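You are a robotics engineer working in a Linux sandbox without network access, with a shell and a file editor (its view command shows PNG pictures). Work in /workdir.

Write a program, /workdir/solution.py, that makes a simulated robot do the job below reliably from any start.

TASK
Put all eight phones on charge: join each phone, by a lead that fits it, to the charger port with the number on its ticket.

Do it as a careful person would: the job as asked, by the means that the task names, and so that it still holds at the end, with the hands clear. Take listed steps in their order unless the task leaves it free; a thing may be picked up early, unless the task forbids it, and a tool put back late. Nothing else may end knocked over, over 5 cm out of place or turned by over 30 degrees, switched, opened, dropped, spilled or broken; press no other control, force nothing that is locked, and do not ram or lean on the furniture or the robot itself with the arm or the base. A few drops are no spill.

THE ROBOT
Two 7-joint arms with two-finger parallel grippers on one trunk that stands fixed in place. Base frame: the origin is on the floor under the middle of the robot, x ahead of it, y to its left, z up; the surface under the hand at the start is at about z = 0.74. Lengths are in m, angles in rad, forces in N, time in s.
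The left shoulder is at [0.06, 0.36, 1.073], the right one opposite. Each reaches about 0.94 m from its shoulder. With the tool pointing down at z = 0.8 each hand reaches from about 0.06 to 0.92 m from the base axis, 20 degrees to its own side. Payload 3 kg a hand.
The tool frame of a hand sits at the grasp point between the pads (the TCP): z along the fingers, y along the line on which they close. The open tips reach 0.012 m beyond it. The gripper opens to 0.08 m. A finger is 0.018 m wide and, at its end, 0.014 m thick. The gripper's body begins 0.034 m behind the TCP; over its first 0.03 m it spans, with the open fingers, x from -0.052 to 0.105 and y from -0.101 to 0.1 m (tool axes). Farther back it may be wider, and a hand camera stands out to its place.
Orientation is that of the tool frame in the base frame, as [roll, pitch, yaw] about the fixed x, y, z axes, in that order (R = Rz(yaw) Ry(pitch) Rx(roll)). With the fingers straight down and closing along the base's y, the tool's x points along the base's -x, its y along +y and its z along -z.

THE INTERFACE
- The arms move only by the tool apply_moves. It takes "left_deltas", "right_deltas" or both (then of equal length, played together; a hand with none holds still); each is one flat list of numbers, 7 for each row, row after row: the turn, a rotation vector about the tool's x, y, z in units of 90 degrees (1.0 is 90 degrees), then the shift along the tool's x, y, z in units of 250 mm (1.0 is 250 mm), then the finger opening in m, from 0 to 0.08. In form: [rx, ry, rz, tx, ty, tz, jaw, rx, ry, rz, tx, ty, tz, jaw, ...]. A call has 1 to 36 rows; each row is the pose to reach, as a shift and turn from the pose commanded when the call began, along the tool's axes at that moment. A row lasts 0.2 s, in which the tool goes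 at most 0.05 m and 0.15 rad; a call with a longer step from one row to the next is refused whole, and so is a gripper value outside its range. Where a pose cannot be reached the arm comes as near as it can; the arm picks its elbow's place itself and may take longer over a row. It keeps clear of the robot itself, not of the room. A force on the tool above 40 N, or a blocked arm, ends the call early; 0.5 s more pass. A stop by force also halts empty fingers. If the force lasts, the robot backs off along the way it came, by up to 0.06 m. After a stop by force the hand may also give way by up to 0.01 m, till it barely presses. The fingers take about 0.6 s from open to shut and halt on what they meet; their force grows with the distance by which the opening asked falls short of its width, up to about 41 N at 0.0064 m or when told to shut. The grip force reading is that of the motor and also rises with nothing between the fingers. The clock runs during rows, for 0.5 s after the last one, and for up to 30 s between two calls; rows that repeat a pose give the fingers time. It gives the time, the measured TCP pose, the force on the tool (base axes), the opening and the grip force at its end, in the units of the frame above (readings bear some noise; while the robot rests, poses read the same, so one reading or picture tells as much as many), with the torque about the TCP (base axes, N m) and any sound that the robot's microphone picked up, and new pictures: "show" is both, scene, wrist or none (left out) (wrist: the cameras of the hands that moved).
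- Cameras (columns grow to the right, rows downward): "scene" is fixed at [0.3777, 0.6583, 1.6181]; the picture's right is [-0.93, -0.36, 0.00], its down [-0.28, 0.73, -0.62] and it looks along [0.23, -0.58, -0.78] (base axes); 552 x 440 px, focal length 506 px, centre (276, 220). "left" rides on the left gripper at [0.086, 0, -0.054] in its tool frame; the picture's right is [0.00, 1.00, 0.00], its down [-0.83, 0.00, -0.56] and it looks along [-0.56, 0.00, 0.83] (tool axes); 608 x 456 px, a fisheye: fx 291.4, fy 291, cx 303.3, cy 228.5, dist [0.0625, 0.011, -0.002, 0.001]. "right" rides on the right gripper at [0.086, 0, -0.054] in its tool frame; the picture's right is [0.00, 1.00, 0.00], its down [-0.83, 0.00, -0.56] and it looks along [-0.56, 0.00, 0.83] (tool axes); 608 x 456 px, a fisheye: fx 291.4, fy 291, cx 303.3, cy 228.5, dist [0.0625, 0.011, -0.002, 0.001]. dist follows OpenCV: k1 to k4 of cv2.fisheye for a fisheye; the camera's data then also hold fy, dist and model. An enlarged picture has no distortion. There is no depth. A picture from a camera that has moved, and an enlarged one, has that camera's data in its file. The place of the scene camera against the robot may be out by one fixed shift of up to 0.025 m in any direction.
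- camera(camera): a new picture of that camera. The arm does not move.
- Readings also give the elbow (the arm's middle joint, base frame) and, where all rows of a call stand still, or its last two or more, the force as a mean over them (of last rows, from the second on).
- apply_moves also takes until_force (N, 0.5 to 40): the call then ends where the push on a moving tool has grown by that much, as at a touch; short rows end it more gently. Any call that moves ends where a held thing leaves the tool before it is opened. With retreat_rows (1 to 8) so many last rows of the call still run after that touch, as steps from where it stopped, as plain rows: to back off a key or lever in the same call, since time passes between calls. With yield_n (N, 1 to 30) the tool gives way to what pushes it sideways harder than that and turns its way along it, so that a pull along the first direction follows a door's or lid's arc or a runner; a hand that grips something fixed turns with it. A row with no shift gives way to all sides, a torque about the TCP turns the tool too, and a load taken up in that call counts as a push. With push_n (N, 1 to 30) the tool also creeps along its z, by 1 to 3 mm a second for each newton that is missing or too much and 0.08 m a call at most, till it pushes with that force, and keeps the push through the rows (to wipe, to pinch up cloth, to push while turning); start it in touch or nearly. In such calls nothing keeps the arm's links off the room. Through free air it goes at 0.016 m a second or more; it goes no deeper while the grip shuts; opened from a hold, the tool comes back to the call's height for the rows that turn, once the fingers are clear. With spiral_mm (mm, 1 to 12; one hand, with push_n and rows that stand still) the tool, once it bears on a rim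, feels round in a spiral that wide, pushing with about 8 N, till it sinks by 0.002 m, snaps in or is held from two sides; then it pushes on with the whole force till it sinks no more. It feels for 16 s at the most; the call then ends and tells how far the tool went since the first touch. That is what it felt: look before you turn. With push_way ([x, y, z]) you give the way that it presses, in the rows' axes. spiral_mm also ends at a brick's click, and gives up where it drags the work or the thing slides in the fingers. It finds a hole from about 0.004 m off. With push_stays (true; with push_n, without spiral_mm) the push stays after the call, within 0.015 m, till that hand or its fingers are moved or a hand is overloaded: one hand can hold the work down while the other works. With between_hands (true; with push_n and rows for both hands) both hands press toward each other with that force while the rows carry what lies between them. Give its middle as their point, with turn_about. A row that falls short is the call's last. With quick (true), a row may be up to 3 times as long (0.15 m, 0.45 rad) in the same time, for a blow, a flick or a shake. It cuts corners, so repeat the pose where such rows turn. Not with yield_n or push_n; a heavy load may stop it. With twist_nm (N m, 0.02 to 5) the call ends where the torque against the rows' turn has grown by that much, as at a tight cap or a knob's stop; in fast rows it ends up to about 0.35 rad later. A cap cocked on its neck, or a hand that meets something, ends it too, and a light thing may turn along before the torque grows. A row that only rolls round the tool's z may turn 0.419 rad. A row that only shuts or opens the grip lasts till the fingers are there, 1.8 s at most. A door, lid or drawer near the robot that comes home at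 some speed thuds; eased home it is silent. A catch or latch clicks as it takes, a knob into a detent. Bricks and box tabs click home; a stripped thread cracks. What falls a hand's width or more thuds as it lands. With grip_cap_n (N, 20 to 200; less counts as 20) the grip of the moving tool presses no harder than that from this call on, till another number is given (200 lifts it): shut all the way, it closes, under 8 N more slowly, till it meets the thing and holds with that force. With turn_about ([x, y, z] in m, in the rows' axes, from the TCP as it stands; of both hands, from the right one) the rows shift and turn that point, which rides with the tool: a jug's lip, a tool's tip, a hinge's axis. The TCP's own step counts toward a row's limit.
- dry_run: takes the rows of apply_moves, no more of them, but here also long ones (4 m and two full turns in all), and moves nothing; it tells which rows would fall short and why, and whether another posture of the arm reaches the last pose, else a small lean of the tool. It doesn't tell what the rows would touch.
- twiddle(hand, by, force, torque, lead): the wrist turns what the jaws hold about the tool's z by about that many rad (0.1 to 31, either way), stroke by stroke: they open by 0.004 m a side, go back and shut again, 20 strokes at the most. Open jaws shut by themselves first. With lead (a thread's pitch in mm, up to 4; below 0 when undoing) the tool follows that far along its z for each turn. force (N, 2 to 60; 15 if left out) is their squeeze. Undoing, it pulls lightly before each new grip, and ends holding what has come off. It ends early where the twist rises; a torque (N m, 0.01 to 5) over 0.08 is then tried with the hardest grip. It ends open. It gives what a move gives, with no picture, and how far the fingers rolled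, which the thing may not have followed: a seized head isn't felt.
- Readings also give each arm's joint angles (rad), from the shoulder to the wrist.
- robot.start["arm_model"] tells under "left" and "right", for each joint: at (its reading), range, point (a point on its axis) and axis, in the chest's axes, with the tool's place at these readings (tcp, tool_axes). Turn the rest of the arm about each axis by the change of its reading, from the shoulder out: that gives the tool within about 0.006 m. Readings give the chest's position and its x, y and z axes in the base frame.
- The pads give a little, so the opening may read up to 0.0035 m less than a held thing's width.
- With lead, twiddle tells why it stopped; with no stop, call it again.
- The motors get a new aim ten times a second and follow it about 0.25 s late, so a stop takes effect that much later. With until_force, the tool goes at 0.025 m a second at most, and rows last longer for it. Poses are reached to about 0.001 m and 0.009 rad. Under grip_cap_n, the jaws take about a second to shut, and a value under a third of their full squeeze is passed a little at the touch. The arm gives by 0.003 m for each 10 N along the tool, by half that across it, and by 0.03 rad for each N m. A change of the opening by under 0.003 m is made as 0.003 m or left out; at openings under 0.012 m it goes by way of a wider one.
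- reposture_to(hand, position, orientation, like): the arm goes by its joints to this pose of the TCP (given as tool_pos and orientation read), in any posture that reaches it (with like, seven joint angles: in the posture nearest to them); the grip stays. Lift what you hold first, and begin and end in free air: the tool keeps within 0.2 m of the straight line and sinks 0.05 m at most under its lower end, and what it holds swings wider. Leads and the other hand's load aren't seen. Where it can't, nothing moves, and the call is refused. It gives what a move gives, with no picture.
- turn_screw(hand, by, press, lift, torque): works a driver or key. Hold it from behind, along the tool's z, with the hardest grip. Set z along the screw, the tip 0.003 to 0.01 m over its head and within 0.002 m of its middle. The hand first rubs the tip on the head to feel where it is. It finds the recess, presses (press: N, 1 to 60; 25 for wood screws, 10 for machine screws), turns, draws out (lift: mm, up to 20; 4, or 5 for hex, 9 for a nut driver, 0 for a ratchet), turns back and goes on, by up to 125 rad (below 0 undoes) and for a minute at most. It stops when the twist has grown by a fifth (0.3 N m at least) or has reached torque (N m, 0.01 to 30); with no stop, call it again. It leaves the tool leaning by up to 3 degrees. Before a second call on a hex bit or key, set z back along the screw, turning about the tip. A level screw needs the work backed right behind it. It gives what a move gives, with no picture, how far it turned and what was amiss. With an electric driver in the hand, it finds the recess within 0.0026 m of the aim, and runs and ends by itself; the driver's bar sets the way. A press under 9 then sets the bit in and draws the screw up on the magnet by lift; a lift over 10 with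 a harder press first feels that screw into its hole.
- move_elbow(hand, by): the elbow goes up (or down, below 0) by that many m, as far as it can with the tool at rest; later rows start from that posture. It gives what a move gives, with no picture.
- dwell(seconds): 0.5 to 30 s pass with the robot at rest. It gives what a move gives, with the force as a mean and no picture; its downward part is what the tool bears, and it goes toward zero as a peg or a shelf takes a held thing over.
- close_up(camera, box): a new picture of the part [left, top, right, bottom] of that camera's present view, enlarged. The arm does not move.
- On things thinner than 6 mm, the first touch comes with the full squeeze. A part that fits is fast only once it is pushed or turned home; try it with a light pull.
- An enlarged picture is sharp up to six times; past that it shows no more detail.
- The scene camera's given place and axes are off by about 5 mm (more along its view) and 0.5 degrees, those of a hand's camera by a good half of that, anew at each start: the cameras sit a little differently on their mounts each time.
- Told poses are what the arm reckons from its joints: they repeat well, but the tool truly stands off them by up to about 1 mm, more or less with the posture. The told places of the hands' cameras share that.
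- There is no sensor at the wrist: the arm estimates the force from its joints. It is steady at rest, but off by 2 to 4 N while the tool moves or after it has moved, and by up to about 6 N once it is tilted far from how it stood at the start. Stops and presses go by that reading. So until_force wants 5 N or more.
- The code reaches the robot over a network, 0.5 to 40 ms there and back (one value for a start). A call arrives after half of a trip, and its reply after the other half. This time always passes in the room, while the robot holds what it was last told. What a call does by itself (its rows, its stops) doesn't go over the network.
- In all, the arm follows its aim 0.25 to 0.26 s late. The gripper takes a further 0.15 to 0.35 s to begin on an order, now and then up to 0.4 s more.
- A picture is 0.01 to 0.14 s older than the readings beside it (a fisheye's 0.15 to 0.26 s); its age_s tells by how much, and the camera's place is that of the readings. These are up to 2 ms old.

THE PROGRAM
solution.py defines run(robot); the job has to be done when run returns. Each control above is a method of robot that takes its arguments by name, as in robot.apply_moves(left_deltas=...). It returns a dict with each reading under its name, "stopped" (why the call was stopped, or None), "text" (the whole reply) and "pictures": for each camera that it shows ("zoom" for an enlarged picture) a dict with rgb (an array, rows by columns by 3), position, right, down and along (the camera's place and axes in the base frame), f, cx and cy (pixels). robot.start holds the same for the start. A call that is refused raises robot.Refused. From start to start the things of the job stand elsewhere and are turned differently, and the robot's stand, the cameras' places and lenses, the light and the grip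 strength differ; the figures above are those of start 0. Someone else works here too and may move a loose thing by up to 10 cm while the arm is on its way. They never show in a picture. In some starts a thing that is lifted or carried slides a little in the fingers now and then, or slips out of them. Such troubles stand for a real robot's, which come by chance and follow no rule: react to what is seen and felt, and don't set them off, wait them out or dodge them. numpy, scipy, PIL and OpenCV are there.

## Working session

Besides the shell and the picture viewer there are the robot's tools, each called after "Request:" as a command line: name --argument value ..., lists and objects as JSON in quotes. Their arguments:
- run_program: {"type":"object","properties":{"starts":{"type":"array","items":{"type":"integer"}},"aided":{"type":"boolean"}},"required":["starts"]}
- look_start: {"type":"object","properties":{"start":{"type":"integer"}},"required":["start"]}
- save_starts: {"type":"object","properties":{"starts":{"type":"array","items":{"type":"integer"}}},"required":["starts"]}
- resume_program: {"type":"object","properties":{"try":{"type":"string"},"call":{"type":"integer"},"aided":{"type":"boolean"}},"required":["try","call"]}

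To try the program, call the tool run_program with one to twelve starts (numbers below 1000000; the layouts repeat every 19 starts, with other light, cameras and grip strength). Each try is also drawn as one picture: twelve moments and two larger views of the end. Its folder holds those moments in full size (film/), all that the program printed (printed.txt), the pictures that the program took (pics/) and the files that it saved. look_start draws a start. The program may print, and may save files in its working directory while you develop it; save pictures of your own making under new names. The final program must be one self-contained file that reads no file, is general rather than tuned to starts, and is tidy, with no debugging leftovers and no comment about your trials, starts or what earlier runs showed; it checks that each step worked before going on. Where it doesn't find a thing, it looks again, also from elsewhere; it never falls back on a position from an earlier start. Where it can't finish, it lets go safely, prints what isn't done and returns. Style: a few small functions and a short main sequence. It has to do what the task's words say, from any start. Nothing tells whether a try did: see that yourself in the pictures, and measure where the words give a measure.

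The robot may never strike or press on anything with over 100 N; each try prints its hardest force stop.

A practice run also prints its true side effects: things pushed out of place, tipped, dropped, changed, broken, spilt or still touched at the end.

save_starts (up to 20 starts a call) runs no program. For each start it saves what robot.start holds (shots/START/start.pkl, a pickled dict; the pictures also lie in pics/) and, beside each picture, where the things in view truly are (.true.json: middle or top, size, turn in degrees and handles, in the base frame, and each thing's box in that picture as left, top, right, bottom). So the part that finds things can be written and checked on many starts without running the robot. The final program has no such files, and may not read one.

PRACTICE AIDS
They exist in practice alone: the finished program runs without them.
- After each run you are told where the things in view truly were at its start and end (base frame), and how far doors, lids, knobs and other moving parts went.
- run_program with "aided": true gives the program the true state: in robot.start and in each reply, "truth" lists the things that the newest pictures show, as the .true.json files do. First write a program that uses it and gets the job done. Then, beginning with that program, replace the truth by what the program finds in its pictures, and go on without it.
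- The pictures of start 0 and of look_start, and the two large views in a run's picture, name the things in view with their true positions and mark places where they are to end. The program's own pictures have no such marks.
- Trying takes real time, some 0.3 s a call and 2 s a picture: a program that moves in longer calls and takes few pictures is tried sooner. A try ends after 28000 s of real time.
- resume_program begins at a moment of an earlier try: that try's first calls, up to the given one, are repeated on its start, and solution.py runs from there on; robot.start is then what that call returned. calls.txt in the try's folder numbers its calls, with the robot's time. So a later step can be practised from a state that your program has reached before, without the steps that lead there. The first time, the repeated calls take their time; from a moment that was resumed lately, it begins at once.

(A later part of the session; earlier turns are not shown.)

View /workdir/view/t.png

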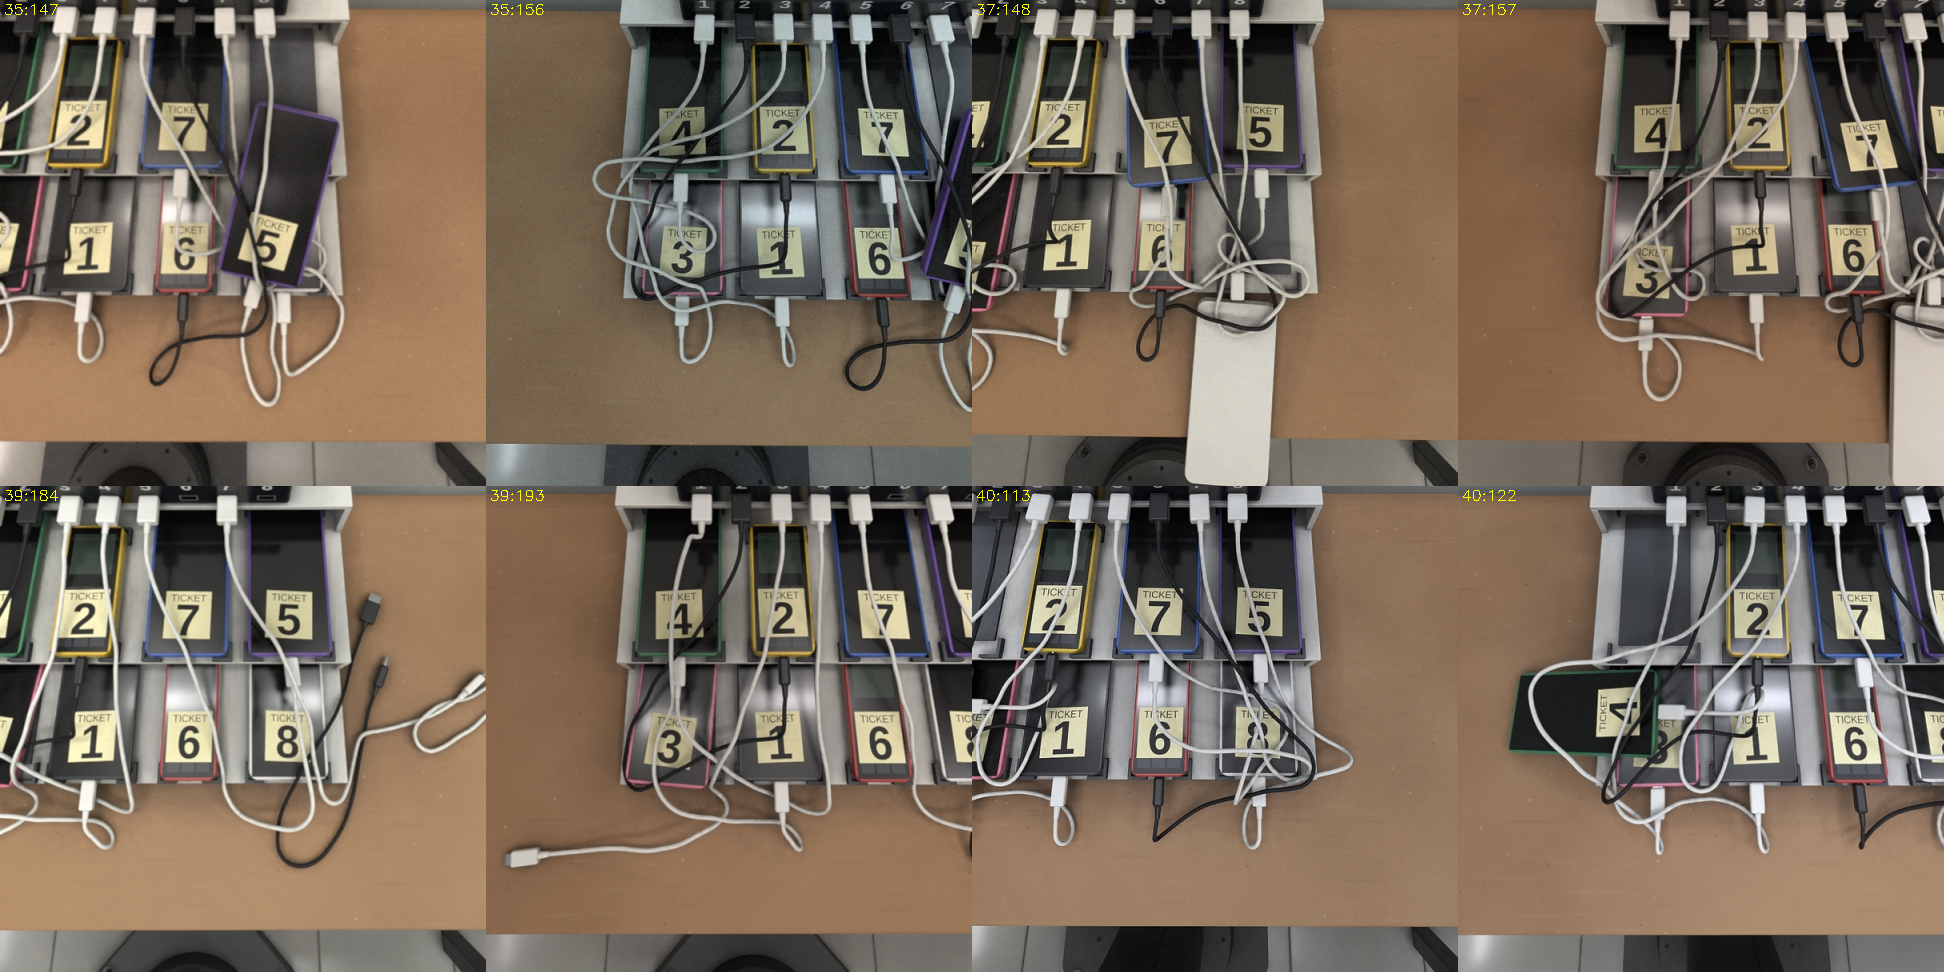

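```bash
cd /workdir; ls; wc -l src/*.py
```

```text
ba0.pkl
ba0.py
cal_all.pkl
cal_all.py
callof.py
counter.txt
d17.py
dall.py
dclose.py
dedge.py
dev.py
dfit.py
dfit2.py
dgrips.py
dhand.py
dheld.py
dheld2.py
dleads.py
dlow.py
dmeas.py
dover.py
dpair.py
dpairs.py
dpairs2.py
dph.py
dph2.py
dph3.py
dplugs.py
dport.py
dseat.py
dtest.py
dv.py
dzone.py
ik.py
lg.py
load.py
mk.sh
ortho0.py
pano.py
pics
ports0.py
ports1.py
runs
rv.py
shots
show.py
solution.py
src
src_v1
src_v2
src_v3
src_v4
src_v5
start0
sub.py
t1.py
tile.py
view
   213 src/a_core.py
   183 src/b_rack.py
   185 src/c_plugs.py
   160 src/d_leads.py
    39 src/dev_log.py
    16 src/dev_main.py
   135 src/e_plan.py
    49 src/explore_base.py
   341 src/f_hands.py
   205 src/g_job.py
    69 src/x_exp1.py
    31 src/x_exp10.py
    38 src/x_exp11.py
    34 src/x_exp12.py
    44 src/x_exp13.py
    11 src/x_exp14.py
    18 src/x_exp15.py
    18 src/x_exp16.py
    15 src/x_exp17.py
    16 src/x_exp18.py
    27 src/x_exp19.py
    16 src/x_exp2.py
     9 src/x_exp20.py
    18 src/x_exp21.py
    29 src/x_exp3.py
    14 src/x_exp4.py
    12 src/x_exp5.py
    12 src/x_exp6.py
    30 src/x_exp7.py
    18 src/x_exp8.py
    22 src/x_exp9.py
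    55 src/x_help.py
     8 src/x_setup.py
    36 src/x_survey.py
     8 src/x_t.py
  2134 total
```

```bash
cd /workdir; cat src/a_core.py src/b_rack.py
```

```text
"""Put eight phones on charge: join each one to the charger port that its ticket names."""
from collections import namedtuple
from contextlib import suppress
from itertools import combinations, product

import numpy as np
import cv2
from scipy import ndimage
from scipy.optimize import least_squares, linear_sum_assignment, minimize
from scipy.spatial import cKDTree
from scipy.spatial.transform import Rotation

UP = np.array([0.0, 0.0, 1.0])
TABLE_Z = 0.74
FINGER_TIP = 0.012      # how far the fingers reach beyond the TCP
NEAR, FAR = 0.3, 0.79   # how near to and far from its shoulder an upright hand can work


class Failed(Exception):
    """A step did not work."""


# ---------------------------------------------------------------- geometry

def turn(yaw=0.0, pitch=0.0, roll=0.0):
    """Axes of a thing that heads along yaw, with its nose raised by pitch."""
    return Rotation.from_euler('xyz', [roll, -pitch, yaw]).as_matrix()


def tool_axes(yaw=0.0, pitch=0.0, roll=0.0):
    """Fingers down, camera looking along yaw; pitch leans the finger tips that way."""
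    return turn(yaw, pitch, roll) @ np.diag([-1.0, 1.0, -1.0])


def wrap(angle):
    return (angle + np.pi) % (2 * np.pi) - np.pi


def flat(points):
    """Places on the table as complex numbers."""
    return np.asarray(points)[..., :2] @ [1, 1j]


def spot(place, z=0.0):
    return np.stack([place.real, place.imag, z + 0 * place.real], axis=-1)


def ramp(value, low, high):
    return np.clip((value - low) / (high - low), 0, 1)


def plane(origin, down, across, rows, cols):
    """A grid of points in space: origin + rows * down + cols * across."""
    return (np.asarray(origin) + np.multiply.outer(rows, down)[:, None]
            + np.multiply.outer(cols, across)[None])


def span(half, step):
    n = round(half / step)
    return np.arange(-n, n + 1) * step


def peak(score):
    """Row and column of the highest score, to a fraction of a cell."""
    index = np.unravel_index(np.argmax(score), score.shape)
    place = np.array(index, float)
    for axis, i in enumerate(index):
        if 0 < i < score.shape[axis] - 1:
            a, b, c = np.moveaxis(score, axis, -1)[index[:axis] + index[axis + 1:]][i - 1:i + 2]
            place[axis] += 0.5 * (a - c) / min(a - 2 * b + c, -1e-9)
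    return place


# ---------------------------------------------------------------- cameras and arms

class View:
    """An enlarged (pinhole) picture of a hand's camera, with the mount's error taken out."""

    def __init__(self, picture, arm):
        self.rgb = np.ascontiguousarray(picture['rgb'])
        self.f = float(picture['f'])
        self.centre = np.array([picture['cx'], picture['cy']]) - 0.5
        self.told_pos, self.told_axes = arm.camera_pose(picture)
        self.correct(arm.mount_error)

    def correct(self, mount_error):
        self.pos = self.told_pos + self.told_axes @ mount_error[:3]
        self.axes = self.told_axes @ Rotation.from_rotvec(mount_error[3:]).as_matrix()

    def project(self, points):
        local = (points - self.pos) @ self.axes
        return local[..., :2] / np.maximum(local[..., 2:], 1e-6) * self.f + self.centre

    def inset(self, points):
        """How many pixels inside the picture's border points show."""
        pixels = self.project(points)
        return np.minimum(pixels, np.array(self.rgb.shape[1::-1]) - 1 - pixels).min(axis=-1)

    def sees(self, points, margin=0):
        return self.inset(points) >= margin

    def sample(self, grid):
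        """The colours seen at a grid of points in space."""
        pixels = self.project(grid).astype(np.float32)
        return cv2.remap(self.rgb, pixels[..., 0], pixels[..., 1], cv2.INTER_LINEAR,
                         borderMode=cv2.BORDER_REPLICATE).astype(np.float32)


class Arm:
    """One arm with its gripper and camera. Poses are in the frame set by use_frame, at first the base frame."""

    def __init__(self, robot, name, sounds):
        self.robot, self.name, self.side = robot, name, 1 if name == 'left' else -1
        self.reply, self.lens = robot.start, robot.start['pictures'][name]
        self.jaw, self.sounds, self.posture = 0.08, sounds, list(robot.start[name + '_joint angles'])
        self.use_frame(np.zeros(3), np.eye(3))
        pos, axes = self.camera_pose(self.lens)
        self.mount_pos, self.mount_axes = self.axes.T @ (pos - self.pos), self.axes.T @ axes
        self.mount_error = np.zeros(6)

    def use_frame(self, origin, axes):
        self.origin, self.frame = origin, axes
        self.shoulder = flat(([0.06, self.side * 0.36, 0] - origin) @ axes)
        self.read(self.reply)

    def camera_pose(self, picture):
        axes = Rotation.from_matrix(np.array([picture['right'], picture['down'], picture['along']], float).T)
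        return (picture['position'] - self.origin) @ self.frame, self.frame.T @ axes.as_matrix()

    def read(self, reply):
        self.reply = reply
        self.pos = (reply[self.name + '_tool_pos'] - self.origin) @ self.frame
        self.axes = self.frame.T @ Rotation.from_euler('xyz', reply[self.name + '_orientation']).as_matrix()
        self.force = reply[self.name + '_force'] @ self.frame  # dev
        self.width = reply[self.name + '_width']
        return reply

    def reachable(self, pos):
        """The nearest place to pos that is not too close to the shoulder."""
        out, least = flat(pos) - self.shoulder, NEAR - 0.02 + 0.025 * ramp(pos[2] + self.origin[2] - TABLE_Z, 0.03, 0.12)
        return spot(self.shoulder + out * max(least / abs(out), 1), pos[2])

    def play(self, rows, **options):
        """Run rows of (turn, shift), given in the frame's axes from the present pose."""
        deltas = [[*(spin @ self.axes / (np.pi / 2)), *(shift @ self.axes / 0.25), self.jaw] for spin, shift in rows]
        return self.read(self.listen(self.robot.apply_moves(**{self.name + '_deltas': np.ravel(deltas).tolist()}, **options)))

    def move(self, pos, axes=None, step=0.035, rest=0, **options):
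        """Go straight to a pose, at most step m a row, then stand still for rest rows; gives whether nothing stopped it."""
        spin = np.zeros(3) if axes is None else Rotation.from_matrix(axes @ self.axes.T).as_rotvec()
        if abs(np.angle(flat(-self.axes[:, 0])) + spin[2]) > np.pi:     # the short way round would overturn the wrist
            return self.move((self.pos + pos) / 2, tool_axes(), step) and self.move(pos, axes, step, rest, **options)
        count = int(max(np.linalg.norm(pos - self.pos) / step, np.linalg.norm(spin) / 0.13)) + 1
        shares = (np.minimum(np.arange(1, count + rest + 1), count) / count)[:36]
        rows = [(spin * s, self.reachable(self.pos + s * (pos - self.pos)) - self.pos) for s in shares]
        return not self.play(rows, **options)['stopped'] and (shares[-1] == 1 or self.move(pos, axes, step, rest, **options))

    def go(self, pos, axes=None, **options):
        """Move through free air, and fail unless the hand gets there."""
        pos = self.reachable(pos)
        arrived = self.move(pos, axes, **options) and np.linalg.norm(self.pos - pos) < 0.01
        if not arrived or (axes is not None and Rotation.from_matrix(axes @ self.axes.T).magnitude() > 0.1):
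            raise Failed(f'the {self.name} hand did not get to {np.round(pos, 3)}: {self.reply["stopped"] or "out of reach"}')

    def rise(self, height):
        if self.pos[2] < height - 0.005:
            self.move(spot(flat(self.pos), height))

    def unwind(self):
        """Bring the elbow back upright where it has swung aside, and open it where it is folded shut."""
        joints, out = self.name + '_joint angles', flat(self.pos) - self.shoulder
        if self.reply[joints][3] > 3:
            self.move(self.pos + spot(0.04 * out / abs(out)))
        if abs(self.reply[joints][2]) > 0.7:
            with suppress(self.robot.Refused):
                self.read(self.robot.reposture_to(hand=self.name, position=list(self.reply[self.name + '_tool_pos']),
                                                  orientation=list(self.reply[self.name + '_orientation']), like=self.posture))

    def listen(self, reply):
        self.sounds += [line for line in reply['text'].splitlines() if line.startswith('heard')]
        return reply

    def heard(self, sound):
        """Whether this sound has come since it was last asked for."""
        count, self.sounds[:] = len(self.sounds), [line for line in self.sounds if sound not in line]
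        return len(self.sounds) < count

    def grip(self, opening):
        self.jaw = float(opening)
        self.move(self.pos, rest=3)

    def holds(self, width):
        """Whether the fingers are shut on a thing about this wide."""
        return self.jaw == 0 and -0.0022 < self.width - width < 0.0004

    def pixels(self, points):
        """Where points lie in the hand camera's present fisheye view."""
        local = (points - self.pos - self.axes @ self.mount_pos) @ (self.axes @ self.mount_axes)
        radius = np.maximum(np.hypot(local[:, 0], local[:, 1]), 1e-9)
        angle = np.arctan2(radius, local[:, 2])
        bent = angle * np.polyval([*self.lens['dist'][::-1], 1.0], angle ** 2)
        return local[:, :2] * (bent / radius)[:, None] * self.lens['f'] + [self.lens['cx'], self.lens['cy']]

    def look(self, points, margin=0.0):
        """An enlarged picture that takes in these points, with a margin in m round them."""
        corners = margin * np.vstack([np.eye(3), -np.eye(3)])
        pixels = self.pixels((np.reshape(points, (-1, 1, 3)) + corners).reshape(-1, 3))
        size = np.array(self.lens['rgb'].shape[1::-1])
        low = np.clip(pixels.min(0), 0, size - 40)
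        high = np.clip(pixels.max(0), low + 40, size)
        reply = self.listen(self.robot.close_up(camera=self.name, box=[*low.tolist(), *high.tolist()]))
        return View(reply['pictures']['zoom'], self)


# ---------------------------------------------------------------- the rack

# Rack frame: origin on the table under the middle of the lower row of phone ports, x into the ports.
SLOTS = np.array([[x, y, z] for x, z in ((0.0, 0.024), (0.1, 0.074)) for y in (0.132, 0.044, -0.044, -0.132)])
TICKET_AT = np.array([0.0365, 0.0, 0.0115])     # from a slot's floor under the port
PORT_HEIGHTS = {'C': 0.0053, 'round': 0.0077}   # over a slot's floor
PLAIN = 0.6                                     # how plainly an empty port shows at least
PORT_SIZES = {'C': (0.0099, 0.0037), 'round': (0.0069, 0.0069), 'A': (0.0127, 0.0052)}
CHARGER_PORTS = np.array([[0.222, 0.112 - 0.032 * i, 0.136] for i in range(8)])
DIGITS = """
..###..  .#####.  .#####.  ...###.  .#####.  ..####.  #######  .#####.
#####..  ###.###  ###.###  ...###.  ###....  .##.###  ....###  ###.###
#..##..  ##...##  .#...##  ..####.  ##.....  ##.....  ....##.  ##...##
...##..  ....###  ....##.  .##.##.  ######.  ##.##..  ....##.  .##.##.
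...##..  ...###.  ..####.  .#..##.  ###.###  #######  ...##..  .#####.
...##..  ..###..  .....##  ##..##.  .....##  ##...##  ..##...  ##...##
...##..  .##....  ##...##  #######  .....##  ##...##  ..##...  ##...##
..###..  #######  ###.###  ....##.  ###.###  .##.###  ..##...  ###.###
#######  #######  .#####.  ....##.  .#####.  ..####.  .###...  .#####.
"""


def ticket_colour(rgb):
    """High on the pale yellow of a ticket."""
    pale = np.minimum(rgb[..., 0], rgb[..., 1])
    return pale * np.clip((pale - rgb[..., 2]) / (0.12 * pale + 1) + 0.3, 0.2, 1) * np.clip(rgb[..., 2] / (0.5 * pale + 1), 0, 1)


def find_rack(view):
    """The rack's origin and yaw, roughly, from the two rows of tickets; None if they don't show."""
    step = 0.003
    xs, ys = np.arange(0.2, 0.95, step), np.arange(-0.55, 0.55, step)
    tickets = SLOTS + TICKET_AT
    maps = {}
    for z in set(tickets[:, 2]):
        grid = plane([0, 0, TABLE_Z + z], [1, 0, 0], [0, 1, 0], xs, ys)
        colour = ticket_colour(view.sample(grid)) * view.sees(grid)
        maps[z] = np.sqrt(np.maximum(cv2.blur(colour, (13, 13)) - cv2.blur(colour, (21, 21)), 0))
    best = (0, None, None)
    for yaw in span(0.3, 0.03):
        total = sum(ndimage.shift(maps[z], -(turn(yaw) @ [x, y, 0])[:2] / step, order=0) for x, y, z in tickets)
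        if total.max() > best[0]:
            row, col = peak(total)
            best = (total.max(), np.array([xs[0] + row * step, ys[0] + col * step, TABLE_Z]), yaw)
    return best


def ticket_corners(view, middle):
    """The corners of the ticket near middle, on the level of middle; None if it isn't plainly seen."""
    step = 0.0005
    grid = plane(middle, [1, 0, 0], [0, 1, 0], span(0.04, step), span(0.04, step))
    colour = ticket_colour(view.sample(grid))
    paper = colour > 0.6 * np.percentile(colour[50:110, 50:110], 80)
    labels, _ = ndimage.label(ndimage.binary_opening(ndimage.binary_fill_holes(paper), iterations=5))
    if not labels[80, 80]:
        return None
    box = cv2.boxPoints(cv2.minAreaRect(np.argwhere(labels == labels[80, 80]).astype(np.float32)))
    lines, offsets = [], span(4, 0.25)
    for a, b in zip(box, np.roll(box, -1, 0)):
        out = np.array([b[1] - a[1], a[0] - b[0]]) / np.linalg.norm(b - a)
        out *= np.sign(out @ (a - box.mean(0)))
        strip = plane(a, b - a, out, np.linspace(0.1, 0.9, 30), offsets)
        drop = -np.gradient(ndimage.map_coordinates(colour, strip.transpose(2, 0, 1), order=1), axis=1)
        drop = np.maximum(drop - 0.4 * drop.max(1, keepdims=True), 0) + 1e-9
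        edge = strip[:, len(offsets) // 2] + np.outer(drop @ offsets / drop.sum(1), out)
        dx, dy, x, y = cv2.fitLine(edge.astype(np.float32), cv2.DIST_HUBER, 0.3, 0.01, 0.01).ravel()
        lines.append([-dy, dx, dy * x - dx * y])
    crossings = np.cross(lines, np.roll(lines, -1, 0))
    local = (crossings[:, :2] / crossings[:, 2:] - 80) * step
    local = local[np.argsort(np.arctan2(*(local - local.mean(0)).T[::-1]))]
    corners = middle + np.c_[local, np.zeros(4)]
    sides = np.linalg.norm(local - np.roll(local, 1, 0), axis=1)
    return corners if np.all(abs(sides - 0.0415) < 0.004) and view.sees(corners, 3).all() else None


def fit_mounts(sightings):
    """Both cameras' mount errors and the tickets' corners, from (hand, view, ticket, corners) sightings."""
    hand, ticket = (np.array([s[i] for s in sightings]) for i in (0, 2))
    pos, axes = np.array([s[1].told_pos for s in sightings]), np.array([s[1].told_axes for s in sightings])
    rays = np.array([(s[3] - s[1].pos) @ s[1].axes for s in sightings])
    rays /= np.linalg.norm(rays, axis=2, keepdims=True)

    def misses(x):
        errors, corners = x[:12].reshape(2, 6), x[12:].reshape(8, 4, 3)
        local = (corners[ticket] - pos[:, None]) @ axes - errors[hand, None, :3]
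        local = local @ Rotation.from_rotvec(errors[:, 3:]).as_matrix()[hand]
        return np.r_[np.cross(rays, local).ravel(), 0.03 * x[:12]]

    guess = [np.median([s[3] for s in sightings if s[2] == i], axis=0) for i in range(8)]
    fit = least_squares(misses, np.r_[np.zeros(12), np.ravel(guess)], loss='soft_l1', f_scale=0.0002, x_scale=0.001)
    return fit.x[:12].reshape(2, 6), fit.x[12:].reshape(8, 4, 3)


def glyph(ink):
    """The largest mark in a picture, cut out and scaled for comparing."""
    labels, _ = ndimage.label(ink)
    rows, cols = np.nonzero(labels == np.argmax(np.bincount(labels[labels > 0])))
    mark = np.float32(ink[rows.min():rows.max() + 1, cols.min():cols.max() + 1])
    mark = cv2.GaussianBlur(cv2.resize(mark, (16, 24), interpolation=cv2.INTER_AREA), (0, 0), 1.0)
    return ((mark - mark.mean()) / np.linalg.norm(mark - mark.mean())).ravel()


def ticket_glyph(view, corners):
    up, left = (corners[1] + corners[2]) / 2 - corners.mean(0), (corners[2] + corners[3]) / 2 - corners.mean(0)
    grey = view.sample(plane(corners.mean(0), -up, -left, np.linspace(-0.55, 0.92, 74), span(0.7, 0.02))).mean(-1)
    return glyph(grey < np.mean(np.percentile(grey, [5, 90])))


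def read_tickets(glyphs):
    """The numbers 1 to 8, shared out among the tickets' glyphs by their likeness."""
    drawn = np.array([[c == '#' for c in row] for row in DIGITS.split()]).reshape(9, 8, 7)
    digits = [glyph(np.kron(drawn[:, n], np.ones((4, 4))) > 0) for n in range(8)]
    return linear_sum_assignment(np.array(glyphs) @ np.array(digits).T, maximize=True)[1] + 1


def find_port(view, guess, name):
    """The middle of a port of this kind near guess, by its bright rim, and how plainly it shows."""
    step, within, (width, height) = 0.0001, 0.0025, PORT_SIZES[name]
    face = np.log(view.sample(plane(guess, UP, [0, 1, 0], *[span(0.009 + within, step)] * 2)).min(-1) + 15)
    y, z = np.meshgrid(span(0.009, step), span(0.009, step))
    beside, above = abs(y) - width / 2, abs(z) - height / 2
    outside = np.hypot(y, z) - width / 2 if name == 'round' else np.maximum(beside, above)
    score = 1
    for side in ((beside > above) & (y > 0), (beside > above) & (y < 0), (beside <= above) & (z > 0), (beside <= above) & (z < 0)):
        bands = [np.float32(side * np.exp(-0.5 * ((outside - at) / 0.00018) ** 2)) for at in (-0.0004, 0.0003, 0.001)]
        inner, rim, outer = (cv2.matchTemplate(face, band / band.sum(), cv2.TM_CCORR) for band in bands)
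        score = score * (np.maximum(rim - inner, 0) + np.maximum(rim - outer, 0)) ** 0.25
    row, col = peak(score) * step - within
    return guess + [0, col, row], score.max()


def park(arm):
    """Take the hand up and out to its own side."""
    place = ([0.42, arm.side * 0.45, 1.1] - arm.origin) @ arm.frame
    arm.rise(place[2] - 0.1)
    arm.move(place, arm.frame.T @ tool_axes())


def locate_rack(arms):
    """Find the rack from above and make it the arms' frame."""
    left, right = arms
    park(right)
    for x, y, z in ((0.48, 0.0, 1.12), (0.42, 0.08, 1.2), (0.54, -0.05, 1.2)):
        left.move(np.array([x, y, z]), tool_axes(0, -0.15), rest=1)
        score, origin, yaw = find_rack(left.look([[0.33, 0.32, 0.78], [0.33, -0.38, 0.78], [0.8, 0.32, 0.8], [0.8, -0.38, 0.8]]))
        if score > 30:
            for arm in arms:
                arm.use_frame(origin, turn(yaw))
            return
    raise Failed('the rack of phones was not found')


def sight_tickets(arm):
    """Look at the tickets from several sides; gives (hand, view, ticket, corners) for each one plainly seen."""
    sightings = []
    for x, y, z, yaw, pitch, roll in ((0.08, 0.04, 0.24, 0, 0, 0), (0.06, 0.04, 0.22, -1.1, 0, 0), (0.06, 0.04, 0.22, 0, 0, 0.35),
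                                      (0.06, 0, 0.22, 1, 0, 0), (0.03, 0.1, 0.17, 0, 0.2, 0), (0.06, 0.1, 0.2, 0, -0.25, -0.3)):
        arm.move(np.array([x, arm.side * y, z]), tool_axes(arm.side * yaw, pitch, arm.side * roll), rest=2)
        view = arm.look(SLOTS + TICKET_AT, 0.03)
        for ticket, middle in enumerate(SLOTS + TICKET_AT):
            corners = ticket_corners(view, middle)
            if corners is not None:
                sightings.append((int(arm.side < 0), view, ticket, corners))
    park(arm)
    return sightings


def calibrate(arms):
    """Set both cameras and the rack's frame right by the tickets; gives each slot's ticket number and phone's thickness."""
    sightings = sight_tickets(arms[0]) + sight_tickets(arms[1])
    if len({ticket for _, _, ticket, _ in sightings}) < 8:
        raise Failed('not all eight tickets were seen')
    errors, corners = fit_mounts(sightings)
    middles = corners.mean(1)
    skew = np.polyfit(middles[:, 1], (middles - SLOTS)[:, 0], 1)[0]
    offset = (middles - (SLOTS + TICKET_AT) @ turn(-skew).T).mean(0) * [1, 1, 0]
    for arm, error in zip(arms, errors):
        arm.mount_error = error
        arm.use_frame(arm.origin + arm.frame @ offset, arm.frame @ turn(-skew))
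    numbers = read_tickets([np.mean([ticket_glyph(view, seen) for _, view, i, seen in sightings if i == ticket], axis=0)
                            for ticket in range(8)])
    return list(zip(numbers, (middles - SLOTS)[:, 2]))
```

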